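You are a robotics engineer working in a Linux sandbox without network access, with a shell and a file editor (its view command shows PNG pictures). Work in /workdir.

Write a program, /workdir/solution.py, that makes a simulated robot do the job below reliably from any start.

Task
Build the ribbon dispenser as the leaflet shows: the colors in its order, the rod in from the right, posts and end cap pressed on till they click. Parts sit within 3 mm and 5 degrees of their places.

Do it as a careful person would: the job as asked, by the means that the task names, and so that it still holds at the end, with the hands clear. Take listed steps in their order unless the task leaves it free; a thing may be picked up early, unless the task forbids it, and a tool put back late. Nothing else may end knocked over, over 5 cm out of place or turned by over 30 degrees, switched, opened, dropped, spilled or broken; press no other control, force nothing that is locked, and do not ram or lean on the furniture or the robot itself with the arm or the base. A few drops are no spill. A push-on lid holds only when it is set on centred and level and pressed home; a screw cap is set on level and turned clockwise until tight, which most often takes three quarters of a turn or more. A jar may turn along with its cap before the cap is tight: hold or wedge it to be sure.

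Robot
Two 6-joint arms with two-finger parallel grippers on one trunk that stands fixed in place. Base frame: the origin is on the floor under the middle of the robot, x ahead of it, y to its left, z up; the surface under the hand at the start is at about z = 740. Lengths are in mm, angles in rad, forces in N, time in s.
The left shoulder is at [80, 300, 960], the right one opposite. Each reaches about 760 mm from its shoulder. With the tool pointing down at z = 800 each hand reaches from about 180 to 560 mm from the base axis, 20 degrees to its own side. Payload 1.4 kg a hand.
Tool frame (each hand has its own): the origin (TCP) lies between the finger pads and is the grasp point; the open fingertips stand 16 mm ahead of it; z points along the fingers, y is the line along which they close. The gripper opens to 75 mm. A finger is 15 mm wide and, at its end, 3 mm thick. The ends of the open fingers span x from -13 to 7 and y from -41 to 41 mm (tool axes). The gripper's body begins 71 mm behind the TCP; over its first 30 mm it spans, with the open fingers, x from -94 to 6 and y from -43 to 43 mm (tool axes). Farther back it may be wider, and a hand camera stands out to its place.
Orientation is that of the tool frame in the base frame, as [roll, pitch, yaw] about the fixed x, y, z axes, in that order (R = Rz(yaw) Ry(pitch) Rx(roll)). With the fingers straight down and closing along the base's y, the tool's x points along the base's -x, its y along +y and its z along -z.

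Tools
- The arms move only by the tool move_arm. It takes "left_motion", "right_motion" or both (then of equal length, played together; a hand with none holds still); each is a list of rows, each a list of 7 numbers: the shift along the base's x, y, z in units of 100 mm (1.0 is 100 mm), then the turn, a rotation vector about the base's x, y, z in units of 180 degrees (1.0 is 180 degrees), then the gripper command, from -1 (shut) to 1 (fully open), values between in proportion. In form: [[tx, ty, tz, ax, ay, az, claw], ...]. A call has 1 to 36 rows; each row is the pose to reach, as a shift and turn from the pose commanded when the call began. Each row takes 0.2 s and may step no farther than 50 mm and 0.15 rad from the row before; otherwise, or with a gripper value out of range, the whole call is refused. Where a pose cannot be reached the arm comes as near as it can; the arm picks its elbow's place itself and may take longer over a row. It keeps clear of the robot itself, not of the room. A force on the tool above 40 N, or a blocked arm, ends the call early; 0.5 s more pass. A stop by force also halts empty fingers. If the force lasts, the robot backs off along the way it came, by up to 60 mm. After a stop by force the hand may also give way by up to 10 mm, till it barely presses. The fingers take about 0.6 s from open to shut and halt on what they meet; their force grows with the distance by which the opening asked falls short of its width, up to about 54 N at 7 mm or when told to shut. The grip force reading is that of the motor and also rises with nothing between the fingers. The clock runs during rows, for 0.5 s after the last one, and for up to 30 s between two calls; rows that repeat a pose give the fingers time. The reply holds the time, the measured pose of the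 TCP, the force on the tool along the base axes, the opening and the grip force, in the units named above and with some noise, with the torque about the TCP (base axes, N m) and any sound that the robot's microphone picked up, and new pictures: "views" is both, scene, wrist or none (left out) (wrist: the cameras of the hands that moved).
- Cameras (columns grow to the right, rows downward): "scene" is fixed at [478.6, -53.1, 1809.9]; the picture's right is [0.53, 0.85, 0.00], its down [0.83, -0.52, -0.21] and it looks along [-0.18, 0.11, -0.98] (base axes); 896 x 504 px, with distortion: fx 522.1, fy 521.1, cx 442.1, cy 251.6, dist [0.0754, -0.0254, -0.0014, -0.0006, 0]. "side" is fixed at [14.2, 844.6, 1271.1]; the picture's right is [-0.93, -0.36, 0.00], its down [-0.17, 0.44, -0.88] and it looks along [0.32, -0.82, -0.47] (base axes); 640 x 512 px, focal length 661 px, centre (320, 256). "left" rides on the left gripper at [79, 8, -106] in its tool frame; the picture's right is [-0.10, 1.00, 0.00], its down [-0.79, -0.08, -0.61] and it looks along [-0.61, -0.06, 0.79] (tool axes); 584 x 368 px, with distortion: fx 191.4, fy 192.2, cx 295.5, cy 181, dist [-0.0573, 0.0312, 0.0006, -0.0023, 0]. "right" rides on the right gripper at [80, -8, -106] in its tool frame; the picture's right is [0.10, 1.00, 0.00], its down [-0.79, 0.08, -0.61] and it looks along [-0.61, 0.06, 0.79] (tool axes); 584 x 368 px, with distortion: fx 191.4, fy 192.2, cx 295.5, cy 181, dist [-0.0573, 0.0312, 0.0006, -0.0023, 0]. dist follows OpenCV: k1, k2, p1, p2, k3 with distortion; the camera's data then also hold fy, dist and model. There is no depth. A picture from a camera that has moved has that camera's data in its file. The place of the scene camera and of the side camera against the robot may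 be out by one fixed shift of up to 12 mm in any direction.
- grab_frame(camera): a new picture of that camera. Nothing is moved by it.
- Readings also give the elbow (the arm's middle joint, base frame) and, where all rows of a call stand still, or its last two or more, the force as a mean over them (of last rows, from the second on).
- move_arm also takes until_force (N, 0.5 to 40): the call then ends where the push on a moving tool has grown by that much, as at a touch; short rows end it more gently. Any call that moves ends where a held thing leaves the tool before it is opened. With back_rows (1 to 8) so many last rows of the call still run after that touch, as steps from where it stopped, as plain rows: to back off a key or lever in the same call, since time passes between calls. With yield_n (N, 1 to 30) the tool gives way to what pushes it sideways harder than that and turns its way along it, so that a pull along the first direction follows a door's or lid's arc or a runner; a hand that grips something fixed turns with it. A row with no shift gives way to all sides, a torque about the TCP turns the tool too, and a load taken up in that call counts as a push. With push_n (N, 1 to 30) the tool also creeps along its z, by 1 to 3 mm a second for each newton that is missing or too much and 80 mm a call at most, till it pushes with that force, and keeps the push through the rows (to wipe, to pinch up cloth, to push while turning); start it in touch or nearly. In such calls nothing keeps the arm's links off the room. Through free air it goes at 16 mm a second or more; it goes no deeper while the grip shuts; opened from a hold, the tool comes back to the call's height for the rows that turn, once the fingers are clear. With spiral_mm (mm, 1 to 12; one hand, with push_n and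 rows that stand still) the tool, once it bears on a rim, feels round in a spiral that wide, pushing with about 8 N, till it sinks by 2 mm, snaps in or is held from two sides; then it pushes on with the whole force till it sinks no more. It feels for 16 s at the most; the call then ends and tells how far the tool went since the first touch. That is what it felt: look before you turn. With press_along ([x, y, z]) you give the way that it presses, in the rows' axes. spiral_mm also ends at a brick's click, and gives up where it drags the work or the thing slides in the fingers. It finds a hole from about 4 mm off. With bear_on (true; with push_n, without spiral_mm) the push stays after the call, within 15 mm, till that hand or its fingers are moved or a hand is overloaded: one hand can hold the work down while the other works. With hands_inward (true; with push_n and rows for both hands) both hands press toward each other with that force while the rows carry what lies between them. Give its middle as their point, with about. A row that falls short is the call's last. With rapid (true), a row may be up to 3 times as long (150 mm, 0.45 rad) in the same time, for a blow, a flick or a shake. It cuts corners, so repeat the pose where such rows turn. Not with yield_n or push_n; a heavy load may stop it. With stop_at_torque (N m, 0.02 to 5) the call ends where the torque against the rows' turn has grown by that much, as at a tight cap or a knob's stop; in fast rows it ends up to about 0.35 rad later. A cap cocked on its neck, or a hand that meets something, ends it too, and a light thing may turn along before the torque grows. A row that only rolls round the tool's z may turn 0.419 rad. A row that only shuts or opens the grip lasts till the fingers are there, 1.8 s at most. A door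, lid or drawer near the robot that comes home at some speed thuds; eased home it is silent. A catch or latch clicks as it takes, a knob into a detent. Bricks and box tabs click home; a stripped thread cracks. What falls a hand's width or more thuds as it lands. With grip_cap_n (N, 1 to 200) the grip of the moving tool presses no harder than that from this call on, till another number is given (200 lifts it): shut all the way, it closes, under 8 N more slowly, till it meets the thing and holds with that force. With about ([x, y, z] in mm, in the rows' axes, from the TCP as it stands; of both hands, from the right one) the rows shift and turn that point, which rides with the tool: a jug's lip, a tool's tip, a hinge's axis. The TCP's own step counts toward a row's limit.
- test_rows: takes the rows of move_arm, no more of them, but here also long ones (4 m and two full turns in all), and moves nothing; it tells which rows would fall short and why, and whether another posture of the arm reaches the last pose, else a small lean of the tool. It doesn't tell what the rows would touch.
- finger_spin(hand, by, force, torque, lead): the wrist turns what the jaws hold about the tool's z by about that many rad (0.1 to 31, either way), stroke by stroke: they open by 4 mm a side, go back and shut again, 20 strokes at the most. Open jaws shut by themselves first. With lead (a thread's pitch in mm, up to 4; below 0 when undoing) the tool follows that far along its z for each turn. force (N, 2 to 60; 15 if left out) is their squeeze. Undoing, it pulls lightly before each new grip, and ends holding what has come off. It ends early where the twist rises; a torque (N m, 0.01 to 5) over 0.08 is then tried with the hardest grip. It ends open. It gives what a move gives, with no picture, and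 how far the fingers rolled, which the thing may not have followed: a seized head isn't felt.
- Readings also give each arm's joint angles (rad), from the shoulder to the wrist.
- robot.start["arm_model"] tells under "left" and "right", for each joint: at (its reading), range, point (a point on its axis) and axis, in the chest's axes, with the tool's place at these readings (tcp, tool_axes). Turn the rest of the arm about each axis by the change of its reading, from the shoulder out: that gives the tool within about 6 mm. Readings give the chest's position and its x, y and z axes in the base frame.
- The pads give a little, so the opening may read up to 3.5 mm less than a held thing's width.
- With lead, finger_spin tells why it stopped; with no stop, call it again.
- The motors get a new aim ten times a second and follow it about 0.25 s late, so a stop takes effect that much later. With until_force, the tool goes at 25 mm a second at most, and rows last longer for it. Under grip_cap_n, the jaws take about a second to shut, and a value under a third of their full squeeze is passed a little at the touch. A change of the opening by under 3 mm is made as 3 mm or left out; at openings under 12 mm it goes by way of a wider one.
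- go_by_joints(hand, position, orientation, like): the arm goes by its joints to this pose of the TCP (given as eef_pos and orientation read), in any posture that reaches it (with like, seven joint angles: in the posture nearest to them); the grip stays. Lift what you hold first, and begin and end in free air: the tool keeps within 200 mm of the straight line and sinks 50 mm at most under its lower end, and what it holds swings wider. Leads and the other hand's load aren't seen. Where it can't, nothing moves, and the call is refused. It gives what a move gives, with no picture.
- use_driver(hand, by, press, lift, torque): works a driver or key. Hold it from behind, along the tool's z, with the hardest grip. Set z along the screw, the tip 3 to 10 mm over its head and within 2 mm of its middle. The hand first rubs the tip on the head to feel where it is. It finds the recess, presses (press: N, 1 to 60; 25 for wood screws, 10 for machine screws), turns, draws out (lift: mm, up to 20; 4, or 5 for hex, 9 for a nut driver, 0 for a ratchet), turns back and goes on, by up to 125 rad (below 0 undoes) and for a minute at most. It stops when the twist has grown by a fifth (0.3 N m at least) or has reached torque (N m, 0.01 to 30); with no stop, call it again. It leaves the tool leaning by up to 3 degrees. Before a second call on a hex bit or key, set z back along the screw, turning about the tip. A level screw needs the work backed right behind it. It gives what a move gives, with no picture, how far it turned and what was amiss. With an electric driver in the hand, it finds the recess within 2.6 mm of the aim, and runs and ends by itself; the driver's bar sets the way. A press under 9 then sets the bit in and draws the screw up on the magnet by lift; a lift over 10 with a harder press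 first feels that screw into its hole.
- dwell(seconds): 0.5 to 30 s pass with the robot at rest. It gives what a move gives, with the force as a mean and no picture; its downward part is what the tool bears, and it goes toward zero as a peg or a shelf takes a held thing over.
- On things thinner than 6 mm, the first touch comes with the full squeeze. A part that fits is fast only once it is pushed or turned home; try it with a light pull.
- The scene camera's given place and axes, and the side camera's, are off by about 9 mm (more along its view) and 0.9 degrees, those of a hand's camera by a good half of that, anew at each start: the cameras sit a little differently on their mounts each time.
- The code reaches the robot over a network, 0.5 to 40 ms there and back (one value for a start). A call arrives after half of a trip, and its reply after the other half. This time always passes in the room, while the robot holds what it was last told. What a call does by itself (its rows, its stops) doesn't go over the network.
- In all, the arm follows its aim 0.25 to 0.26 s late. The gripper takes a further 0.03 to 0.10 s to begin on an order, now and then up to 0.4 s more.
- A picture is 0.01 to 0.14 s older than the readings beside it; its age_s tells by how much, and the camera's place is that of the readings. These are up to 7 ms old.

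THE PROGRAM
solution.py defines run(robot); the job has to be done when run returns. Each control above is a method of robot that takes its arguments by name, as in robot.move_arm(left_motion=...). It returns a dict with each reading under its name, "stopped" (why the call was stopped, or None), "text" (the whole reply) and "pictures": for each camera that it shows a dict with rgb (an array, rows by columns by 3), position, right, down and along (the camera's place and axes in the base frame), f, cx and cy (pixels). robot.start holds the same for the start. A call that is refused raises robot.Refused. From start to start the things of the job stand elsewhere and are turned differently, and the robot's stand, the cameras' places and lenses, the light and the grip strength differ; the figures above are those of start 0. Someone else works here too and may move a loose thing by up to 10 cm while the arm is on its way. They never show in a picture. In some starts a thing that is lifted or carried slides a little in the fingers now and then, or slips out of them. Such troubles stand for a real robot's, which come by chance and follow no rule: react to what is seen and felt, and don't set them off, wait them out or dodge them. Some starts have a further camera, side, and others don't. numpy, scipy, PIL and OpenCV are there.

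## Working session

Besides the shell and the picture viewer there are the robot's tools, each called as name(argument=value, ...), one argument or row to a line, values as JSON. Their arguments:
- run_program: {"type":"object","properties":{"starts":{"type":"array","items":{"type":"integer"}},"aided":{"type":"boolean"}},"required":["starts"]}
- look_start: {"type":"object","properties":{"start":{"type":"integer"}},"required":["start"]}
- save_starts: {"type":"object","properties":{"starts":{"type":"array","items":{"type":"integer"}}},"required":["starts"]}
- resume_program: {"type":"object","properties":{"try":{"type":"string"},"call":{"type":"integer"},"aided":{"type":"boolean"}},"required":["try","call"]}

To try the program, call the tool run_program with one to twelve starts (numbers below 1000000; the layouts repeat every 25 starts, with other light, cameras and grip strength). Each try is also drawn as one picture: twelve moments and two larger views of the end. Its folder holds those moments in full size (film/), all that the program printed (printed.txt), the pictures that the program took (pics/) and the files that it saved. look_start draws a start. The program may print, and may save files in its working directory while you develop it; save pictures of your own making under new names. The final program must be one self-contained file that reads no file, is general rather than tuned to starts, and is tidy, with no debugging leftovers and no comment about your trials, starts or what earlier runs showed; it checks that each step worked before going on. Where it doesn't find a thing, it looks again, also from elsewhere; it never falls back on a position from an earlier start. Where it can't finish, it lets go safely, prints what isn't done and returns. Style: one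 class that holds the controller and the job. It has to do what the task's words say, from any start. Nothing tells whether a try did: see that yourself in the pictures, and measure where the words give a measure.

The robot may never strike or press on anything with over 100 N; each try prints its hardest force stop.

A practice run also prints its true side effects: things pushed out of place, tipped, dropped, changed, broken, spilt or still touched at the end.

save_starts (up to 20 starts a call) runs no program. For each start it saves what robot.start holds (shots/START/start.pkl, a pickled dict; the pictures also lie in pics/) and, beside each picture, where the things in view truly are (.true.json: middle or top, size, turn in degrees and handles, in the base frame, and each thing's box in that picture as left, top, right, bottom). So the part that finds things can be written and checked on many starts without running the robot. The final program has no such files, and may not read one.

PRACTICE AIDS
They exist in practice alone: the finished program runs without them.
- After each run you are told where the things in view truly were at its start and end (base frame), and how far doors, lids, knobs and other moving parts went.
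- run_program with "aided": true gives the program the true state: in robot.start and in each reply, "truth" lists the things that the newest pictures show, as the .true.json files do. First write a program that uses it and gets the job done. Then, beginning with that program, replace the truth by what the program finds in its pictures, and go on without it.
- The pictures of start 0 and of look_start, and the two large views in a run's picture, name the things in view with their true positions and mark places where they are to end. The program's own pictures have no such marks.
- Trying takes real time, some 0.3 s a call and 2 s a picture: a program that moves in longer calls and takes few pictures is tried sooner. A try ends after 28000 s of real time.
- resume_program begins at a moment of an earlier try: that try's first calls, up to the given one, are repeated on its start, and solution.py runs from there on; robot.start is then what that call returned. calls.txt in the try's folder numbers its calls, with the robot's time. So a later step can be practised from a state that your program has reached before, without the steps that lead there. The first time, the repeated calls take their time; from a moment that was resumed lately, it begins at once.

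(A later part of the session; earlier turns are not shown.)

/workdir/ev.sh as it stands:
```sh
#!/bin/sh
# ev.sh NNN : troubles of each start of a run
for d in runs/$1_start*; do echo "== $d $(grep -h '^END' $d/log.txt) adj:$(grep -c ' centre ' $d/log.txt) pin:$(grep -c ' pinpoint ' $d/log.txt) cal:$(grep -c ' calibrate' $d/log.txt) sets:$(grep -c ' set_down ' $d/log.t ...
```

run_program(
  starts=[58,59,60,61,62,63,64,65,66,67,68,69],
)

```text
start 58: the program ran to its end; ended at 848 s after 470 calls; force stops 0; side effects: none; picture: runs/038_start58/film.png
truly, at the start (base frame, mm): dispenser base middle [360.0, 51.0, 758.0], turned 89.0 degrees; white divider middle [291.0, 472.0, 779.0], turned -85.0 degrees; white divider middle [296.0, 426.0, 779.0], turned -85.0 degrees; white divider middle [300.0, 380.0, 779.0], turned -85.0 degrees; white divider middle [305.0, 334.0, 779.0], turned -85.0 degrees; white divider middle [309.0, 289.0, 779.0], turned -85.0 degrees; pink ribbon spool middle [419.0, 359.0, 776.0], turned 5.0 degrees; green ribbon spool middle [425.0, 296.0, 776.0], turned 5.0 degrees; yellow ribbon spool middle [406.0, 487.0, 776.0], turned 5.0 degrees; purple ribbon spool middle [413.0, 423.0, 776.0], turned 5.0 degrees; spool rod middle [479.0, -227.0, 764.0], turned 177.0 degrees; dark guide bar middle [414.0, -222.0, 760.0], turned -93.0 degrees; rod end cap middle [334.0, -293.0, 759.0], turned -3.0 degrees; brass guide post middle [310.0, -131.0, 756.0], turned -24.0 degrees; brass guide post middle [326.0, -238.0, 756.0], turned -147.0 degrees; rod board middle [409.0, -222.0, 752.0], turned -93.0 degrees
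truly, at the end (base frame, mm): dispenser base middle [397.0, 52.0, 758.0], turned -88.0 degrees; white divider middle [420.0, -31.0, 785.0], turned -88.0 degrees; white divider middle [419.0, 11.0, 785.0], turned -88.0 degrees; white divider middle [417.0, 53.0, 785.0], turned -88.0 degrees; white divider middle [415.0, 95.0, 785.0], turned -87.0 degrees; white divider middle [413.0, 136.0, 785.0], turned -88.0 degrees; pink ribbon spool middle [414.0, 115.0, 794.0], turned 3.0 degrees; green ribbon spool middle [416.0, 73.0, 794.0], turned 2.0 degrees; yellow ribbon spool middle [418.0, 32.0, 794.0], turned 2.0 degrees; purple ribbon spool middle [420.0, -9.0, 794.0], turned 2.0 degrees; spool rod middle [417.0, 52.0, 794.0], turned -177.0 degrees; dark guide bar middle [349.0, 50.0, 791.0], turned -88.0 degrees; rod end cap middle [412.0, 153.0, 794.0], turned 3.0 degrees; brass guide post middle [346.0, 134.0, 781.0], turned 162.0 degrees; brass guide post middle [353.0, -34.0, 781.0], turned -25.0 degrees; spool board middle [355.0, 385.0, 750.0], turned -85.0 degrees
The dispenser is built.

start 59: the program ran to its end; ended at 687 s after 411 calls; force stops 0; side effects: none; picture: runs/038_start59/film.png
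truly, at the start (base frame, mm): dispenser base middle [494.0, 25.0, 758.0], turned 146.0 degrees; white divider middle [326.0, 392.0, 779.0], turned -87.0 degrees; white divider middle [328.0, 346.0, 779.0], turned -87.0 degrees; white divider middle [331.0, 300.0, 779.0], turned -87.0 degrees; white divider middle [334.0, 254.0, 779.0], turned -87.0 degrees; white divider middle [336.0, 208.0, 779.0], turned -87.0 degrees; pink ribbon spool middle [449.0, 274.0, 776.0], turned 3.0 degrees; green ribbon spool middle [452.0, 210.0, 776.0], turned 3.0 degrees; yellow ribbon spool middle [441.0, 402.0, 776.0], turned 3.0 degrees; purple ribbon spool middle [445.0, 338.0, 776.0], turned 3.0 degrees; spool rod middle [518.0, -291.0, 764.0], turned -168.0 degrees; dark guide bar middle [454.0, -303.0, 760.0], turned -78.0 degrees; rod end cap middle [395.0, -391.0, 759.0], turned 12.0 degrees; brass guide post middle [341.0, -237.0, 756.0], turned 115.0 degrees; brass guide post middle [378.0, -288.0, 756.0], turned -86.0 degrees; spool board middle [386.0, 303.0, 750.0], turned -87.0 degrees
truly, at the end (base frame, mm): dispenser base middle [398.0, 3.0, 758.0], turned -91.0 degrees; white divider middle [416.0, -80.0, 785.0], turned -91.0 degrees; white divider middle [416.0, -40.0, 785.0], turned -91.0 degrees; white divider middle [417.0, 2.0, 785.0], turned -91.0 degrees; white divider middle [418.0, 45.0, 785.0], turned -91.0 degrees; white divider middle [419.0, 87.0, 785.0], turned -91.0 degrees; pink ribbon spool middle [419.0, 67.0, 794.0], turned -1.0 degrees; green ribbon spool middle [417.0, 24.0, 794.0], turned -1.0 degrees; yellow ribbon spool middle [417.0, -16.0, 794.0], turned -1.0 degrees; purple ribbon spool middle [417.0, -59.0, 794.0], turned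 -1.0 degrees; spool rod middle [417.0, 4.0, 794.0], turned 179.0 degrees; dark guide bar middle [349.0, 4.0, 791.0], turned 89.0 degrees; rod end cap middle [419.0, 105.0, 794.0], turned -1.0 degrees; brass guide post middle [351.0, 88.0, 781.0], turned 176.0 degrees; brass guide post middle [348.0, -80.0, 781.0], turned -172.0 degrees; rod board middle [448.0, -304.0, 752.0], turned -79.0 degrees
The dispenser is built.

start 60: the program ran to its end; ended at 750 s after 408 calls; force stops 0; side effects: none; picture: runs/038_start60/film.png
truly, at the start (base frame, mm): dispenser base middle [481.0, 60.0, 758.0], turned 23.0 degrees; white divider middle [345.0, 468.0, 779.0], turned -89.0 degrees; white divider middle [345.0, 422.0, 779.0], turned -89.0 degrees; white divider middle [346.0, 376.0, 779.0], turned -89.0 degrees; white divider middle [347.0, 330.0, 779.0], turned -89.0 degrees; white divider middle [348.0, 284.0, 779.0], turned -89.0 degrees; pink ribbon spool middle [462.0, 346.0, 776.0], turned 1.0 degrees; green ribbon spool middle [463.0, 282.0, 776.0], turned 1.0 degrees; yellow ribbon spool middle [460.0, 474.0, 776.0], turned 1.0 degrees; purple ribbon spool middle [461.0, 410.0, 776.0], turned 1.0 degrees; spool rod middle [566.0, -215.0, 764.0], turned 178.0 degrees; dark guide bar middle [500.0, -211.0, 760.0], turned -92.0 degrees; rod end cap middle [421.0, -282.0, 759.0], turned -3.0 degrees; brass guide post middle [429.0, -150.0, 756.0], turned 23.0 degrees; brass guide post middle [422.0, -217.0, 756.0], turned -40.0 degrees; spool board middle [401.0, 377.0, 750.0], turned -89.0 degrees
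truly, at the end (base frame, mm): dispenser base middle [370.0, 59.0, 758.0], turned -92.0 degrees; white divider middle [388.0, -25.0, 785.0], turned -92.0 degrees; white divider middle [389.0, 16.0, 785.0], turned -92.0 degrees; white divider middle [390.0, 59.0, 785.0], turned -92.0 degrees; white divider middle [391.0, 101.0, 785.0], turned -92.0 degrees; white divider middle [393.0, 142.0, 785.0], turned -92.0 degrees; pink ribbon spool middle [393.0, 122.0, 794.0], turned 178.0 degrees; green ribbon spool middle [392.0, 81.0, 794.0], turned 178.0 degrees; yellow ribbon spool middle [390.0, 38.0, 794.0], turned 178.0 degrees; purple ribbon spool middle [388.0, -4.0, 794.0], turned -2.0 degrees; spool rod middle [390.0, 58.0, 794.0], turned 179.0 degrees; dark guide bar middle [322.0, 60.0, 791.0], turned -92.0 degrees; rod end cap middle [392.0, 159.0, 794.0], turned 0.0 degrees; brass guide post middle [325.0, 145.0, 781.0], turned -113.0 degrees; brass guide post middle [320.0, -23.0, 781.0], turned 83.0 degrees; spool board middle [401.0, 377.0, 750.0], turned -89.0 degrees
The dispenser is built.

start 61: the program ran to its end; ended at 738 s after 409 calls; force stops 0; side effects: none; picture: runs/038_start61/film.png
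truly, at the start (base frame, mm): dispenser base middle [463.0, -60.0, 758.0], turned -17.0 degrees; white divider middle [385.0, 345.0, 779.0], turned -93.0 degrees; white divider middle [383.0, 299.0, 779.0], turned -93.0 degrees; white divider middle [380.0, 253.0, 779.0], turned -93.0 degrees; white divider middle [378.0, 207.0, 779.0], turned -93.0 degrees; white divider middle [376.0, 161.0, 779.0], turned -93.0 degrees; pink ribbon spool middle [494.0, 215.0, 776.0], turned -3.0 degrees; green ribbon spool middle [491.0, 151.0, 776.0], turned -3.0 degrees; yellow ribbon spool middle [501.0, 343.0, 776.0], turned -3.0 degrees; purple ribbon spool middle [498.0, 279.0, 776.0], turned -3.0 degrees; spool rod middle [601.0, -323.0, 764.0], turned 177.0 degrees; dark guide bar middle [536.0, -319.0, 760.0], turned -93.0 degrees; rod end cap middle [457.0, -390.0, 759.0], turned -3.0 degrees; brass guide post middle [454.0, -219.0, 756.0], turned -9.0 degrees; brass guide post middle [471.0, -278.0, 756.0], turned -116.0 degrees; spool board middle [435.0, 250.0, 750.0], turned -93.0 degrees
truly, at the end (base frame, mm): dispenser base middle [402.0, -18.0, 758.0], turned -88.0 degrees; white divider middle [425.0, -102.0, 785.0], turned -88.0 degrees; white divider middle [423.0, -60.0, 785.0], turned -88.0 degrees; white divider middle [422.0, -17.0, 785.0], turned -88.0 degrees; white divider middle [421.0, 25.0, 785.0], turned -88.0 degrees; white divider middle [420.0, 66.0, 785.0], turned -88.0 degrees; pink ribbon spool middle [420.0, 46.0, 794.0], turned 2.0 degrees; green ribbon spool middle [421.0, 4.0, 794.0], turned 2.0 degrees; yellow ribbon spool middle [423.0, -37.0, 794.0], turned 2.0 degrees; purple ribbon spool middle [424.0, -79.0, 794.0], turned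 2.0 degrees; spool rod middle [422.0, -18.0, 794.0], turned -179.0 degrees; dark guide bar middle [355.0, -20.0, 791.0], turned 92.0 degrees; rod end cap middle [420.0, 83.0, 794.0], turned -179.0 degrees; brass guide post middle [357.0, -104.0, 781.0], turned -103.0 degrees; brass guide post middle [352.0, 64.0, 781.0], turned 106.0 degrees; rod board middle [531.0, -319.0, 752.0], turned -93.0 degrees
The dispenser is built.

start 62: the program ran to its end; ended at 740 s after 402 calls; force stops 0; side effects: none; picture: runs/038_start62/film.png
truly, at the start (base frame, mm): dispenser base middle [348.0, 60.0, 758.0], turned 133.0 degrees; white divider middle [322.0, 479.0, 779.0], turned -86.0 degrees; white divider middle [325.0, 433.0, 779.0], turned -86.0 degrees; white divider middle [328.0, 387.0, 779.0], turned -86.0 degrees; white divider middle [331.0, 341.0, 779.0], turned -86.0 degrees; white divider middle [334.0, 296.0, 779.0], turned -86.0 degrees; pink ribbon spool middle [446.0, 363.0, 776.0], turned 4.0 degrees; green ribbon spool middle [450.0, 299.0, 776.0], turned 4.0 degrees; yellow ribbon spool middle [438.0, 491.0, 776.0], turned 4.0 degrees; purple ribbon spool middle [442.0, 427.0, 776.0], turned 4.0 degrees; spool rod middle [488.0, -239.0, 764.0], turned -180.0 degrees; dark guide bar middle [422.0, -238.0, 760.0], turned -90.0 degrees; rod end cap middle [347.0, -313.0, 759.0], turned 0.0 degrees; brass guide post middle [347.0, -158.0, 763.0], turned 90.0 degrees; brass guide post middle [348.0, -198.0, 756.0], turned -162.0 degrees; spool board middle [383.0, 391.0, 750.0], turned -86.0 degrees
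truly, at the end (base frame, mm): dispenser base middle [387.0, 34.0, 758.0], turned -91.0 degrees; white divider middle [407.0, 76.0, 785.0], turned -91.0 degrees; white divider middle [405.0, -8.0, 785.0], turned -91.0 degrees; white divider middle [406.0, 34.0, 785.0], turned -91.0 degrees; white divider middle [405.0, -48.0, 785.0], turned 89.0 degrees; white divider middle [408.0, 118.0, 785.0], turned -91.0 degrees; pink ribbon spool middle [407.0, 98.0, 794.0], turned 0.0 degrees; green ribbon spool middle [406.0, 56.0, 794.0], turned -1.0 degrees; yellow ribbon spool middle [405.0, 13.0, 794.0], turned -1.0 degrees; purple ribbon spool middle [406.0, -27.0, 794.0], turned -1.0 degrees; spool rod middle [405.0, 36.0, 794.0], turned 179.0 degrees; dark guide bar middle [339.0, 35.0, 791.0], turned -91.0 degrees; rod end cap middle [407.0, 137.0, 794.0], turned -7.0 degrees; brass guide post middle [340.0, 119.0, 781.0], turned 8.0 degrees; brass guide post middle [337.0, -49.0, 781.0], turned -52.0 degrees; spool board middle [383.0, 391.0, 750.0], turned -86.0 degrees
The dispenser is built.

start 63: the program ran to its end; ended at 766 s after 433 calls; force stops 0; side effects: none; picture: runs/038_start63/film.png
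truly, at the start (base frame, mm): dispenser base middle [448.0, -2.0, 758.0], turned 16.0 degrees; white divider middle [346.0, 361.0, 779.0], turned -81.0 degrees; white divider middle [353.0, 316.0, 779.0], turned -81.0 degrees; white divider middle [361.0, 270.0, 779.0], turned -81.0 degrees; white divider middle [368.0, 225.0, 779.0], turned -81.0 degrees; white divider middle [375.0, 180.0, 779.0], turned -81.0 degrees; pink ribbon spool middle [480.0, 258.0, 776.0], turned 9.0 degrees; green ribbon spool middle [491.0, 194.0, 776.0], turned 9.0 degrees; yellow ribbon spool middle [459.0, 384.0, 776.0], turned 9.0 degrees; purple ribbon spool middle [470.0, 321.0, 776.0], turned 9.0 degrees; spool rod middle [549.0, -317.0, 764.0], turned -175.0 degrees; dark guide bar middle [484.0, -322.0, 760.0], turned -85.0 degrees; rod end cap middle [416.0, -404.0, 759.0], turned 5.0 degrees; brass guide post middle [375.0, -221.0, 756.0], turned 133.0 degrees; brass guide post middle [429.0, -279.0, 756.0], turned 164.0 degrees; spool board middle [415.0, 279.0, 750.0], turned -81.0 degrees
truly, at the end (base frame, mm): dispenser base middle [394.0, 1.0, 758.0], turned -88.0 degrees; white divider middle [416.0, -82.0, 785.0], turned -88.0 degrees; white divider middle [414.0, -40.0, 785.0], turned -88.0 degrees; white divider middle [413.0, 2.0, 785.0], turned -88.0 degrees; white divider middle [412.0, 44.0, 785.0], turned -88.0 degrees; white divider middle [411.0, 85.0, 785.0], turned -88.0 degrees; pink ribbon spool middle [411.0, 64.0, 794.0], turned 2.0 degrees; green ribbon spool middle [414.0, 24.0, 794.0], turned -178.0 degrees; yellow ribbon spool middle [415.0, -19.0, 794.0], turned -178.0 degrees; purple ribbon spool middle [415.0, -60.0, 794.0], turned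 2.0 degrees; spool rod middle [413.0, 1.0, 794.0], turned -178.0 degrees; dark guide bar middle [346.0, 0.0, 791.0], turned 92.0 degrees; rod end cap middle [409.0, 102.0, 794.0], turned -178.0 degrees; brass guide post middle [343.0, 84.0, 781.0], turned 109.0 degrees; brass guide post middle [348.0, -84.0, 781.0], turned -163.0 degrees; rod board middle [479.0, -323.0, 752.0], turned -84.0 degrees
The dispenser is built.

start 64: the program did not end by itself; ended at 3 s after 3 calls; force stops 0; side effects: none; picture: runs/038_start64/film.png
truly, at the start (base frame, mm): dispenser base middle [331.0, 151.0, 758.0], turned -159.0 degrees; white divider middle [259.0, 568.0, 779.0], turned -82.0 degrees; white divider middle [265.0, 522.0, 779.0], turned -82.0 degrees; white divider middle [271.0, 477.0, 779.0], turned -82.0 degrees; white divider middle [277.0, 431.0, 779.0], turned -82.0 degrees; white divider middle [284.0, 386.0, 779.0], turned -82.0 degrees; pink ribbon spool middle [390.0, 461.0, 776.0], turned 8.0 degrees; green ribbon spool middle [399.0, 397.0, 776.0], turned 8.0 degrees; yellow ribbon spool middle [373.0, 587.0, 776.0], turned 8.0 degrees; purple ribbon spool middle [382.0, 524.0, 776.0], turned 8.0 degrees; spool rod middle [436.0, -111.0, 764.0], turned 180.0 degrees; dark guide bar middle [370.0, -109.0, 760.0], turned -90.0 degrees; rod end cap middle [294.0, -184.0, 759.0], turned 0.0 degrees; brass guide post middle [276.0, 0.0, 756.0], turned -153.0 degrees; brass guide post middle [323.0, -65.0, 756.0], turned -90.0 degrees; rod board middle [365.0, -109.0, 752.0], turned -90.0 degrees
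truly, at the end (base frame, mm): dispenser base middle [331.0, 151.0, 758.0], turned -159.0 degrees; white divider middle [259.0, 568.0, 779.0], turned -82.0 degrees; white divider middle [265.0, 522.0, 779.0], turned -82.0 degrees; white divider middle [271.0, 477.0, 779.0], turned -82.0 degrees; white divider middle [277.0, 431.0, 779.0], turned -82.0 degrees; white divider middle [284.0, 386.0, 779.0], turned -82.0 degrees; pink ribbon spool middle [390.0, 461.0, 776.0], turned 8.0 degrees; green ribbon spool middle [399.0, 397.0, 776.0], turned 8.0 degrees; yellow ribbon spool middle [373.0, 587.0, 776.0], turned 8.0 degrees; purple ribbon spool middle [382.0, 524.0, 776.0], turned 8.0 degrees; spool rod middle [436.0, -111.0, 764.0], turned 180.0 degrees; dark guide bar middle [370.0, -109.0, 760.0], turned -90.0 degrees; rod end cap middle [294.0, -184.0, 759.0], turned 0.0 degrees; brass guide post middle [276.0, 0.0, 756.0], turned -153.0 degrees; brass guide post middle [323.0, -65.0, 756.0], turned -90.0 degrees; spool board middle [326.0, 484.0, 750.0], turned -82.0 degrees

start 65: the program ran to its end; ended at 1413 s after 697 calls; force stops 0; side effects: none; picture: runs/038_start65/film.png
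truly, at the start (base frame, mm): dispenser base middle [414.0, 189.0, 758.0], turned 26.0 degrees; white divider middle [350.0, 543.0, 779.0], turned -74.0 degrees; white divider middle [363.0, 499.0, 779.0], turned -74.0 degrees; white divider middle [376.0, 454.0, 779.0], turned -74.0 degrees; white divider middle [388.0, 410.0, 779.0], turned -74.0 degrees; white divider middle [401.0, 366.0, 779.0], turned -74.0 degrees; pink ribbon spool middle [496.0, 456.0, 776.0], turned 16.0 degrees; green ribbon spool middle [513.0, 394.0, 776.0], turned 16.0 degrees; yellow ribbon spool middle [460.0, 579.0, 776.0], turned 16.0 degrees; purple ribbon spool middle [478.0, 517.0, 776.0], turned 16.0 degrees; spool rod middle [535.0, -89.0, 764.0], turned -162.0 degrees; dark guide bar middle [473.0, -108.0, 760.0], turned -72.0 degrees; rod end cap middle [424.0, -203.0, 759.0], turned 18.0 degrees; brass guide post middle [400.0, -38.0, 756.0], turned -95.0 degrees; brass guide post middle [432.0, -93.0, 756.0], turned 48.0 degrees; spool board middle [428.0, 470.0, 750.0], turned -74.0 degrees
truly, at the end (base frame, mm): dispenser base middle [367.0, 143.0, 758.0], turned -86.0 degrees; white divider middle [389.0, 102.0, 785.0], turned -86.0 degrees; white divider middle [393.0, 60.0, 785.0], turned -86.0 degrees; white divider middle [386.0, 144.0, 785.0], turned -86.0 degrees; white divider middle [383.0, 186.0, 785.0], turned -86.0 degrees; white divider middle [380.0, 228.0, 785.0], turned -86.0 degrees; pink ribbon spool middle [382.0, 208.0, 794.0], turned -176.0 degrees; green ribbon spool middle [385.0, 167.0, 794.0], turned -177.0 degrees; yellow ribbon spool middle [388.0, 123.0, 794.0], turned -176.0 degrees; purple ribbon spool middle [391.0, 83.0, 794.0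], turned -176.0 degrees; spool rod middle [386.0, 143.0, 794.0], turned 4.0 degrees; dark guide bar middle [319.0, 139.0, 791.0], turned -86.0 degrees; rod end cap middle [378.0, 244.0, 794.0], turned 4.0 degrees; brass guide post middle [325.0, 55.0, 781.0], turned -57.0 degrees; brass guide post middle [313.0, 223.0, 781.0], turned 54.0 degrees; spool board middle [428.0, 469.0, 750.0], turned -74.0 degrees
The dispenser is built.

start 66: the program ran to its end; ended at 698 s after 385 calls; force stops 0; side effects: none; picture: runs/038_start66/film.png
truly, at the start (base frame, mm): dispenser base middle [355.0, -37.0, 758.0], turned 67.0 degrees; white divider middle [335.0, 376.0, 779.0], turned -97.0 degrees; white divider middle [330.0, 331.0, 779.0], turned -97.0 degrees; white divider middle [325.0, 285.0, 779.0], turned -97.0 degrees; white divider middle [319.0, 239.0, 779.0], turned -97.0 degrees; white divider middle [314.0, 194.0, 779.0], turned -97.0 degrees; pink ribbon spool middle [436.0, 240.0, 776.0], turned -7.0 degrees; green ribbon spool middle [429.0, 176.0, 776.0], turned -7.0 degrees; yellow ribbon spool middle [451.0, 367.0, 776.0], turned -7.0 degrees; purple ribbon spool middle [443.0, 303.0, 776.0], turned -7.0 degrees; spool rod middle [482.0, -331.0, 764.0], turned 173.0 degrees; dark guide bar middle [417.0, -322.0, 760.0], turned -97.0 degrees; rod end cap middle [333.0, -387.0, 759.0], turned -7.0 degrees; brass guide post middle [353.0, -233.0, 763.0], turned 83.0 degrees; brass guide post middle [346.0, -269.0, 756.0], turned 125.0 degrees; spool board middle [379.0, 279.0, 750.0], turned -97.0 degrees
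truly, at the end (base frame, mm): dispenser base middle [377.0, -1.0, 758.0], turned -90.0 degrees; white divider middle [396.0, -86.0, 785.0], turned -90.0 degrees; white divider middle [397.0, -43.0, 785.0], turned -90.0 degrees; white divider middle [397.0, -1.0, 785.0], turned -90.0 degrees; white divider middle [397.0, 40.0, 785.0], turned -90.0 degrees; white divider middle [397.0, 83.0, 785.0], turned -90.0 degrees; pink ribbon spool middle [397.0, 63.0, 794.0], turned 1.0 degrees; green ribbon spool middle [398.0, 19.0, 794.0], turned 180.0 degrees; yellow ribbon spool middle [396.0, -22.0, 794.0], turned 0.0 degrees; purple ribbon spool middle [398.0, -63.0, 794.0], turned 0.0 degrees; spool rod middle [396.0, -2.0, 794.0], turned 0.0 degrees; dark guide bar middle [330.0, -2.0, 791.0], turned -90.0 degrees; rod end cap middle [396.0, 99.0, 794.0], turned 180.0 degrees; brass guide post middle [329.0, -85.0, 781.0], turned 162.0 degrees; brass guide post middle [329.0, 83.0, 781.0], turned -40.0 degrees; rod board middle [411.0, -322.0, 752.0], turned -97.0 degrees
The dispenser is built.

start 67: the program ran to its end; ended at 860 s after 478 calls; force stops 0; side effects: none; picture: runs/038_start67/film.png
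truly, at the start (base frame, mm): dispenser base middle [563.0, 12.0, 758.0], turned -7.0 degrees; white divider middle [486.0, 416.0, 779.0], turned -99.0 degrees; white divider middle [479.0, 370.0, 779.0], turned -99.0 degrees; white divider middle [471.0, 325.0, 779.0], turned -99.0 degrees; white divider middle [464.0, 279.0, 779.0], turned -99.0 degrees; white divider middle [456.0, 234.0, 779.0], turned -99.0 degrees; pink ribbon spool middle [580.0, 274.0, 776.0], turned -9.0 degrees; green ribbon spool middle [570.0, 211.0, 776.0], turned -9.0 degrees; yellow ribbon spool middle [601.0, 401.0, 776.0], turned -9.0 degrees; purple ribbon spool middle [591.0, 337.0, 776.0], turned -9.0 degrees; spool rod middle [627.0, -227.0, 764.0], turned -157.0 degrees; dark guide bar middle [567.0, -251.0, 760.0], turned -67.0 degrees; rod end cap middle [526.0, -350.0, 759.0], turned 23.0 degrees; brass guide post middle [482.0, -249.0, 756.0], turned -42.0 degrees; brass guide post middle [534.0, -282.0, 756.0], turned -161.0 degrees; rod board middle [562.0, -253.0, 752.0], turned -67.0 degrees
truly, at the end (base frame, mm): dispenser base middle [469.0, 6.0, 758.0], turned -91.0 degrees; white divider middle [488.0, -78.0, 785.0], turned -91.0 degrees; white divider middle [488.0, -36.0, 785.0], turned -91.0 degrees; white divider middle [488.0, 6.0, 785.0], turned -91.0 degrees; white divider middle [489.0, 48.0, 785.0], turned -91.0 degrees; white divider middle [489.0, 89.0, 785.0], turned -91.0 degrees; pink ribbon spool middle [490.0, 70.0, 794.0], turned 179.0 degrees; green ribbon spool middle [488.0, 27.0, 794.0], turned -1.0 degrees; yellow ribbon spool middle [488.0, -15.0, 794.0], turned -1.0 degrees; purple ribbon spool middle [488.0, -56.0, 794.0], turned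 -1.0 degrees; spool rod middle [489.0, 5.0, 794.0], turned 179.0 degrees; dark guide bar middle [421.0, 7.0, 791.0], turned 89.0 degrees; rod end cap middle [490.0, 106.0, 794.0], turned 179.0 degrees; brass guide post middle [422.0, 91.0, 781.0], turned 137.0 degrees; brass guide post middle [420.0, -77.0, 781.0], turned -100.0 degrees; rod board middle [563.0, -253.0, 752.0], turned -67.0 degrees
The dispenser is built.

start 68: the program ran to its end; ended at 840 s after 467 calls; force stops 0; side effects: none; picture: runs/038_start68/film.png
truly, at the start (base frame, mm): dispenser base middle [470.0, 27.0, 758.0], turned -127.0 degrees; white divider middle [348.0, 429.0, 779.0], turned -91.0 degrees; white divider middle [347.0, 383.0, 779.0], turned -91.0 degrees; white divider middle [346.0, 337.0, 779.0], turned -91.0 degrees; white divider middle [345.0, 291.0, 779.0], turned -91.0 degrees; white divider middle [345.0, 245.0, 779.0], turned -91.0 degrees; pink ribbon spool middle [461.0, 303.0, 776.0], turned -1.0 degrees; green ribbon spool middle [460.0, 239.0, 776.0], turned -1.0 degrees; yellow ribbon spool middle [464.0, 431.0, 776.0], turned -1.0 degrees; purple ribbon spool middle [463.0, 367.0, 776.0], turned -1.0 degrees; spool rod middle [517.0, -287.0, 764.0], turned -169.0 degrees; dark guide bar middle [452.0, -298.0, 760.0], turned -79.0 degrees; rod end cap middle [392.0, -386.0, 759.0], turned 11.0 degrees; brass guide post middle [356.0, -252.0, 756.0], turned -33.0 degrees; brass guide post middle [370.0, -316.0, 756.0], turned -11.0 degrees; spool board middle [401.0, 336.0, 750.0], turned -91.0 degrees
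truly, at the end (base frame, mm): dispenser base middle [402.0, 7.0, 758.0], turned -91.0 degrees; white divider middle [422.0, -78.0, 785.0], turned -91.0 degrees; white divider middle [422.0, -36.0, 785.0], turned -91.0 degrees; white divider middle [423.0, 6.0, 785.0], turned -91.0 degrees; white divider middle [423.0, 49.0, 785.0], turned -91.0 degrees; white divider middle [423.0, 90.0, 785.0], turned -91.0 degrees; pink ribbon spool middle [423.0, 69.0, 794.0], turned -1.0 degrees; green ribbon spool middle [422.0, 28.0, 794.0], turned -1.0 degrees; yellow ribbon spool middle [423.0, -13.0, 794.0], turned 179.0 degrees; purple ribbon spool middle [422.0, -57.0, 794.0], turned 0.0 degrees; spool rod middle [423.0, 5.0, 794.0], turned 180.0 degrees; dark guide bar middle [355.0, 7.0, 791.0], turned 89.0 degrees; rod end cap middle [423.0, 106.0, 794.0], turned 180.0 degrees; brass guide post middle [353.0, -77.0, 781.0], turned -155.0 degrees; brass guide post middle [355.0, 91.0, 781.0], turned -97.0 degrees; rod board middle [448.0, -299.0, 752.0], turned -79.0 degrees
The dispenser is built.

start 69: the program ran to its end; ended at 662 s after 388 calls; force stops 0; side effects: none; picture: runs/038_start69/film.png
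truly, at the start (base frame, mm): dispenser base middle [536.0, 67.0, 758.0], turned 148.0 degrees; white divider middle [494.0, 458.0, 779.0], turned -98.0 degrees; white divider middle [487.0, 412.0, 779.0], turned -98.0 degrees; white divider middle [480.0, 367.0, 779.0], turned -98.0 degrees; white divider middle [473.0, 321.0, 779.0], turned -98.0 degrees; white divider middle [467.0, 276.0, 779.0], turned -98.0 degrees; pink ribbon spool middle [590.0, 318.0, 776.0], turned -8.0 degrees; green ribbon spool middle [581.0, 255.0, 776.0], turned -8.0 degrees; yellow ribbon spool middle [609.0, 445.0, 776.0], turned -8.0 degrees; purple ribbon spool middle [599.0, 381.0, 776.0], turned -8.0 degrees; spool rod middle [617.0, -220.0, 764.0], turned -171.0 degrees; dark guide bar middle [552.0, -230.0, 760.0], turned -81.0 degrees; rod end cap middle [490.0, -316.0, 759.0], turned 9.0 degrees; brass guide post middle [465.0, -162.0, 763.0], turned 99.0 degrees; brass guide post middle [477.0, -215.0, 756.0], turned 136.0 degrees; rod board middle [547.0, -230.0, 752.0], turned -81.0 degrees
truly, at the end (base frame, mm): dispenser base middle [460.0, 33.0, 758.0], turned -91.0 degrees; white divider middle [479.0, -51.0, 785.0], turned -91.0 degrees; white divider middle [479.0, -9.0, 785.0], turned -91.0 degrees; white divider middle [480.0, 33.0, 785.0], turned -91.0 degrees; white divider middle [480.0, 75.0, 785.0], turned -91.0 degrees; white divider middle [481.0, 116.0, 785.0], turned -91.0 degrees; pink ribbon spool middle [481.0, 95.0, 794.0], turned 179.0 degrees; green ribbon spool middle [482.0, 54.0, 794.0], turned 179.0 degrees; yellow ribbon spool middle [480.0, 12.0, 794.0], turned 180.0 degrees; purple ribbon spool middle [480.0, -28.0, 794.0], turned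 179.0 degrees; spool rod middle [480.0, 33.0, 794.0], turned 180.0 degrees; dark guide bar middle [413.0, 34.0, 791.0], turned 89.0 degrees; rod end cap middle [481.0, 134.0, 794.0], turned 180.0 degrees; brass guide post middle [413.0, 118.0, 781.0], turned 80.0 degrees; brass guide post middle [411.0, -50.0, 781.0], turned 98.0 degrees; spool board middle [534.0, 358.0, 750.0], turned -98.0 degrees
The dispenser is built.
```

```bash
cd /workdir; df -h . | tail -1; free -m | head -2; ls -la runs/038_start64 runs/038_start64/pics | head -30; cat runs/038_start64/calls.txt runs/038_start64/printed.txt; cat runs/038_start64/log.txt | cut -c1-200; ./ev.sh 038 7
```

```text
/dev/vda        252G   19G   63G  24% /
               total        used        free      shared  buff/cache   available
Mem:            3984         386        2908          13         935        3598
runs/038_start64:
total 22932
drwxr-xr-x  4 agent agent    4096 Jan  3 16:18 .
drwxr-xr-x 77 agent agent    4096 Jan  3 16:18 ..
-rw-r--r--  1 agent agent      61 Jan  1  1970 calls.txt
drwxr-xr-x  2 agent agent    4096 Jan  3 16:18 film
-rw-r--r--  1 agent agent  792398 Jan  1  1970 film.png
-rw-r--r--  1 agent agent      68 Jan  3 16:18 log.txt
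drwxr-xr-x  2 agent agent    4096 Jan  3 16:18 pics
-rw-r--r--  1 agent agent       0 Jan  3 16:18 printed.txt
-rw-r--r--  1 agent agent  934739 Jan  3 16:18 snap001.pkl
-rw-r--r--  1 agent agent  141009 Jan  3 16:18 solution.py
-rw-r--r--  1 agent agent 7065613 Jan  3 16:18 state0000.pkl
-rw-r--r--  1 agent agent 7065686 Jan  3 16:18 state0001.pkl
-rw-r--r--  1 agent agent 7065759 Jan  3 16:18 state0002.pkl
-rw-r--r--  1 agent agent  371022 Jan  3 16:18 v001.jpg

runs/038_start64/pics:
total 2440
drwxr-xr-x 2 agent agent   4096 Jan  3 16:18 .
drwxr-xr-x 4 agent agent   4096 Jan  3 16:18 ..
-rw-r--r-- 1 agent agent    277 Jan  1  1970 000_left.json
-rw-r--r-- 1 agent agent 262716 Jan  1  1970 000_left.png
-rw-r--r-- 1 agent agent    272 Jan  1  1970 000_right.json
-rw-r--r-- 1 agent agent 288447 Jan  1  1970 000_right.png
-rw-r--r-- 1 agent agent    276 Jan  1  1970 000_scene.json
-rw-r--r-- 1 agent agent 720266 Jan  1  1970 000_scene.png
-rw-r--r-- 1 agent agent    196 Jan  1  1970 000_side.json
-rw-r--r-- 1 agent agent 471106 Jan  1  1970 000_side.png
-rw-r--r-- 1 agent agent    276 Jan  1  1970 003_scene.json
1 1.3 s go_by_joints
2 3.0 s go_by_joints
3 3.1 s grab_frame
0 0s build
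2 3s survey
2 3s park left
2 3s park right
    v1 s []  
== runs/038_start58 END 14 116 pictures, cpu 92 odd [13, 24] adj:2 pin:1 cal:1 sets:3
HALT the divider has slid in the fingers
HALT the divider jams short of its seat
HALT the post is not where it was
== runs/038_start59 END 14 96 pictures, cpu 76 odd [31, 33] adj:0 pin:0 cal:1 sets:3
HALT the green spool does not find its way in
== runs/038_start60 END 14 90 pictures, cpu 82 odd [10, 20] adj:4 pin:0 cal:2 sets:3
== runs/038_start61 END 14 94 pictures, cpu 82 odd [16, 18] adj:2 pin:0 cal:2 sets:4
== runs/038_start62 END 14 94 pictures, cpu 89 odd [22, 26] adj:0 pin:1 cal:1 sets:2
   ! 62 heard: thud | stopped in row 11 (left hand): the held thing left the tool; the commanded pose is now the measured one
HALT stopped in row 11 (left hand): the held thing left the tool; the commanded pose is now the measured one
== runs/038_start63 END 14 99 pictures, cpu 74 odd [11, 23] adj:4 pin:0 cal:1 sets:3
HALT the divider jams short of its seat
== runs/038_start64  adj:0 pin:0 cal:0 sets:0
== runs/038_start65 END 14 154 pictures, cpu 263 odd [34, 23] adj:0 pin:7 cal:1 sets:6
   ! 106 heard: thud | stopped in row 12 (left hand): the held thing left the tool; the commanded pose is now the measured one
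HALT stopped in row 12 (left hand): the held thing left the tool; the commanded pose is now the measured one
   ! 256 stopped in row 11 (left hand): the held thing left the tool; the commanded pose is now the measured one
HALT stopped in row 11 (left hand): the held thing left the tool; the commanded pose is now the measured one
HALT the hand does not get to the post
HALT the hand does not get to the rod
   ! 596 stopped in row 5 (right hand): the held thing left the tool; the commanded pose is now the measured one
== runs/038_start66 END 14 82 pictures, cpu 75 odd [12, 14] adj:2 pin:0 cal:1 sets:3
== runs/038_start67 END 14 116 pictures, cpu 96 odd [11, 24] adj:0 pin:0 cal:4 sets:3
== runs/038_start68 END 14 107 pictures, cpu 89 odd [10, 17] adj:4 pin:1 cal:1 sets:5
HALT the post is not where it was
== runs/038_start69 END 14 83 pictures, cpu 65 odd [17, 26] adj:2 pin:0 cal:1 sets:3
```

```bash
cd /workdir && awk '/fit end cap/{f=1} f' runs/038_start62/log.txt | grep -v "vantage\| park " | sed 's/  */ /g' | cut -c1-175 | head -48; tail -16 runs/038_start62/log.txt | grep "rod\|cap"
```

```text
272 483s fit end cap
272 483s prepare end cap end cap
 plan -> (right <0 0 13|yaw 0 lean 0 side 0> 22 <326 -117 772|yaw -4 lean 0 side 0> <326 -117 759|yaw -4 lean -180 side 0>) 5.0s
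272 483s take right end cap <0 0 13|yaw 0 lean 0 side 0> 22
 v73 r [end ] rod 9 end 9 bar8 
 shut 20.7 50.5
278 502s set_down right <326 -117 772|yaw -4 lean 0 side 0> <326 -117 759|yaw -4 lean -180 side 0>
 v74 r [end ] base9 rod 9 purp7 yell6 gree6 pink7 end 9 bar9 post9 post9 divi4 divi9 divi8 divi9 divi8 
 v75 find1 end cap False [ 325.8 -115.6 759.2] z [0.0, 0.01, 1.0] x [1.0, -0.05, -0.0] 0.5s [80, 78, 74] [100, 30]
 v75 r [end ] base9 rod 9 spoo7 purp6 yell6 gree6 pink7 bar9 post8 post9 divi4 divi9 divi8 divi9 divi7 end 8 
 plan -> (left <-5 0 9|yaw -180 lean -30 side 0> 22 <412 144 804|yaw 88 lean -29 side 0> None) 5.2s
284 512s take left end cap <-5 0 9|yaw -180 lean -30 side 0> 22 16
 v76 l [end ] base9 rod 9 purp7 yell8 rod6 gree7 end 9 post9 post8 bar9 divi5 divi8 divi8 divi7 divi8 
 shut 20.8 51.3
 v77 l [base,end ] spoo9 base7 base7 pink7 end 10 divi8 rod10 divi5 
296 557s take right rod <108 0 5|yaw -180 lean 59 side -10> 22.0 13
 v78 r [rod] base7 spoo4 rod 9 purp8 rod5 rod6 divi8 
 shut 20.2 51.3
 [('r', [407.1, -65.8, 800.3], [-0.1, -0.8, 0.0], [-0.06, 0.04, -0.09])]
305 573s insert left end cap <412 144 804|yaw 88 lean -29 side 0>
 off 38.4 [0. 1.2 0.4] F [ 1. -0.4 -0.3]
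 v79 l [base,end ] base8 base8 spoo9 pink8 gree8 end 8 divi3 divi6 divi4 
 off 23.4 [ 0. -0.4 -1.7] F [ 0.6 0.4 -0.2]
 off 20.3 [ 0. -0.6 -1.4] F [ 0.4 -0.7 -0.5]
 off 13.0 [ 0. 0.8 -2.2] F [ 0.8 1.1 -0.1]
 v80 l [base,end ] base8 base8 spoo9 pink8 gree8 end 7 end 8 divi3 divi7 divi3 
 off 19.0 [ 0. -1.8 -1. ] F [-0.6 -0.4 -0.7]
 off 19.8 [ 0. -0.4 -0.3] F [-1. -0.6 -0.5]
 off 9.8 [ 0. -0.6 0.3] F [ 0.8 -0.3 -0.2]
315 584s press left end cap
 [('l', [410.8, 142.7, 805.3], [-0.7, 3.1, 0.0], [0.07, 0.01, 0.02]), ('r', [406.8, -65.4, 799.9], [-0.5, -4.0, -0.6], [-0.02, -0.01, -0.1])]
 [('l', [411.0, 141.5, 805.3], [-0.2, 7.2, 0.0], [0.08, -0.03, 0.02]), ('r', [406.6, -64.8, 799.8], [-0.9, -6.4, -0.6], [-0.08, 0.01, -0.12])]
 [('l', [410.6, 140.4, 805.8], [0.5, 10.4, -0.5], [0.16, -0.01, 0.03]), ('r', [405.8, -63.8, 800.2], [-0.2, -10.3, 0.1], [-0.09, 0.02, -0.12])]
 [('l', [410.6, 138.8, 806.2], [0.2, 14.5, -0.1], [0.22, -0.03, 0.01]), ('r', [405.5, -63.0, 800.6], [-0.2, -14.3, 0.2], [-0.15, -0.01, -0.12])]
 ! 320 heard: snap
 [('l', [410.6, 137.3, 807.0], [0.3, 15.4, -0.4], [0.3, -0.03, 0.09]), ('r', [405.1, -62.2, 801.6], [-1.1, -16.6, 0.1], [-0.13, 0.05, -0.09])]
 [('l', [410.2, 140.9, 805.0], [0.4, -1.3, -0.4], [-0.05, -0.04, 0.01]), ('r', [405.7, -65.1, 799.4], [-0.4, -0.1, -0.3], [0.01, 0.01, -0.05])]
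 [('r', [405.9, -63.3, 800.5], [0.6, -0.7, -1.1], [-0.04, 0.01, -0.13])]
 [('r', [406.2, -64.7, 799.7], [-0.3, -0.2, -0.6], [-0.02, 0.0, -0.07])]
328 603s fit post
328 603s prepare post post
 plan -> (right <-1 -3 4|yaw 70 lean 19 side 0> 16 <340 121 785|yaw 19 lean 20 side 0> None) 0.2s
328 603s take right post <-1 -3 4|yaw 70 lean 19 side 0> 16 16
 v81 r [post] base8 rod 9 post9 post9 bar9 divi8 
 shut 14.7 51.0
 v82 r [base,post] base8 spoo9 rod 7 pink6 gree6 yell7 purp6 post9 end 9 divi7 divi9 divi8 divi5 
336 620s insert right post <340 121 785|yaw 19 lean 20 side 0>
 off 29.1 [0.7 0.3 0. ] F [ 0.6 -0.5 0.5]
    misfit rod [-0. -0. -0.] [0. 0. 0.] doubt [3.  0.4 0.2 0.  0.1 0.1]
    misfit end cap [ 1.9 -0.4 -0.3] [ 0.  -0.1 -0. ] doubt [0.9 0.5 0.5 0.  0.7 0.7]
```

```bash
cd /workdir; ls; wc -l src/*.py; grep -n "def find_leaflet" -A90 src/c_wfind.py
```

```text
all.py
armfit.py
armfit2.py
ba.py
crop.py
dev.py
devv.py
e1.py
e2.py
e3.py
e4.py
ed.py
ev.sh
ev2.sh
explib.py
final.sh
geofit.py
head.txt
kin.py
lg.sh
lh.sh
mk.sh
mont.py
off.py
pics
resume.txt
runs
shots
solution.py
src
src_025
src_030
src_032
src_035
src_038
src_old
start0
t1.py
t10.py
t11.py
t12.py
t13.py
t14.py
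t15.py
t16.py
t17.py
t18.py
t19.py
t2.py
t20.py
t21.py
t22.py
t23.py
t24.py
t25.py
t26.py
t27.py
t28.py
t29.py
t3.py
t30.py
t31.py
t32.py
t33.py
t34.py
t35.py
t36.py
t37.py
t38.py
t39.py
t4.py
t40.py
t41.py
t42.py
t43.py
t44.py
t45.py
t46.py
t47.py
t48.py
t49.py
t5.py
t50.py
t51.py
t52.py
t53.py
t54.py
t55.py
t56.py
t57.py
t58.py
t59.py
t6.py
t60.py
t61.py
t7.py
t8.py
t9.py
tail.txt
tmp
tr.py
x1.py
x10.py
x11.py
x12.py
x2.py
x3.py
x4.py
x5.py
x6.py
x7.py
x8.py
x9.py
xlib.py
zoom.py
   111 src/a_geo.py
    60 src/b_arm.py
   200 src/b_shapes.py
   215 src/c_view.py
   148 src/c_wfind.py
   144 src/c_wparts.py
   285 src/d_belief.py
   112 src/d_ground.py
   884 src/e_control.py
   301 src/f_job.py
  2460 total
127:def find_leaflet(picture):
128-    """The frame in which the leaflet's print matches a picture best, and how well (0 to 1)."""
129-    best, score = np.array([650.0, 30.0, -np.pi / 2]), 0.0
130-    scale = picture.focal[0] / np.linalg.norm(picture.camera.place - (*best[:2], TABLE))
131-    light = np.log(picture.rgb.min(2) + 20)
132-    dark = np.minimum(cv2.morphologyEx(light, cv2.MORPH_BLACKHAT, np.ones((int(75 * scale) | 1,) * 2)), 0.8)
133-    dark = np.maximum(dark - cv2.morphologyEx(dark, cv2.MORPH_OPEN, np.ones((int(25 * scale) | 1,) * 2)) / 2, 0)
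134-    for pitch, steps in ((16.0, (15, 22, 6)), (10.0, (3, 3, 3)), (6.0, (3, 3, 3))):
135-        u, v = grid(spaced(-200, 200, pitch * 1.3), spaced(15, 290, pitch * 1.3)).T
136-        ink = sum(shade * np.clip(0.5 + np.minimum(u - a, b - u) / pitch, 0, 1) * np.clip(0.5 + np.minimum(v - c, d - v) / pitch, 0, 1)
137-                  for a, b, c, d, shade in SHEET_PRINT)
138-        step = np.array([pitch, pitch, pitch / 160]) * (pitch / 16)
139-        trials = best + grid(*(np.arange(-n, n + 1) for n in steps)) * step
140-        turned = np.exp(1j * trials[:, 2:]) * (on_sheet(u, v)[:, :2] @ (1, 1j)) + trials[:, :2] @ [[1], [1j]]
141-        points = np.stack(np.broadcast_arrays(turned.real, turned.imag, TABLE + on_sheet(u, v)[:, 2]), -1)
142-        uv = picture.project(points)
143-        seen, shade = picture.inside(uv), picture.read(uv, cv2.GaussianBlur(dark, (0, 0), 0.4 * pitch * scale))
144-        count = seen.sum(1, keepdims=True) + 1
145-        a, b = (seen * (w - np.sum(w * seen, 1, keepdims=True) / count) for w in (ink, shade))
146-        match = np.sum(a * b, 1) / np.sqrt((np.sum(a * a, 1) + 0.5) * (np.sum(b * b, 1) + 0.5)) * seen.mean(1) ** 0.2
147-        best, score = trials[match.argmax()], match.max()
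148-    return flat((*best[:2], TABLE), best[2]), score
```

```bash
cd /workdir; cat t61.py; cat mk.sh; cat final.sh; cat head.txt tail.txt; ls runs | tail -20
```

```text
from off import *
import resource,faulthandler;faulthandler.enable()
def mem(t): print(t,resource.getrusage(0).ru_maxrss//1024,'MB %.1fs'%time.process_time(),flush=True)
mem('loaded')
x,p,f,t=snap(sys.argv[1],1);mem('snap')
x.study(p);mem('study')
M,m=find_leaflet(p);mem('leaflet %.2f'%m)
x.belief.put(x.leaflet,M,p.camera);x.leaflet.lost=False
for part in x.parts[2::-1]:
    r=x.find([p],part);mem(f'{part.name} {r} {part.place}')
#!/bin/sh
cat src/*.py xlib.py $1 > solution.py && python3 -c "import ast;ast.parse(open('solution.py').read())"
#!/bin/sh
cat head.txt src/*.py tail.txt > ${1:-solution.py} && python3 -c "import ast;ast.parse(open('${1:-solution.py}').read())"
"""Builds the ribbon dispenser that the leaflet shows.

The steps: turn the base to face the robot; stand five dividers in its slots; lay the spools between them in the leaflet's
order of colours; slide the rod in from the right; press the end cap on from the left; press on both posts; lay the bar over them.

The arms are soft and their readings are some millimetres and degrees off. So shapes of the parts are fitted to the edges in
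each picture, and one filter keeps track of the parts, the cameras and the arms' faults. Each step is checked by sight, by the
fingers' opening, by feel or by the click, and is done again if it has failed. `Builder` holds the controller and the job.

Lengths are in mm, forces in N and angles in rad, unless a name or a note says degrees. A frame is a 4 x 4 matrix.
"""


def run(robot):
    Builder(robot).run()
036_start51
036_start52
036_start53
036_start54
036_start55
036_start56
036_start57
037_start56
038_start58
038_start59
038_start60
038_start61
038_start62
038_start63
038_start64
038_start65
038_start66
038_start67
038_start68
038_start69
```

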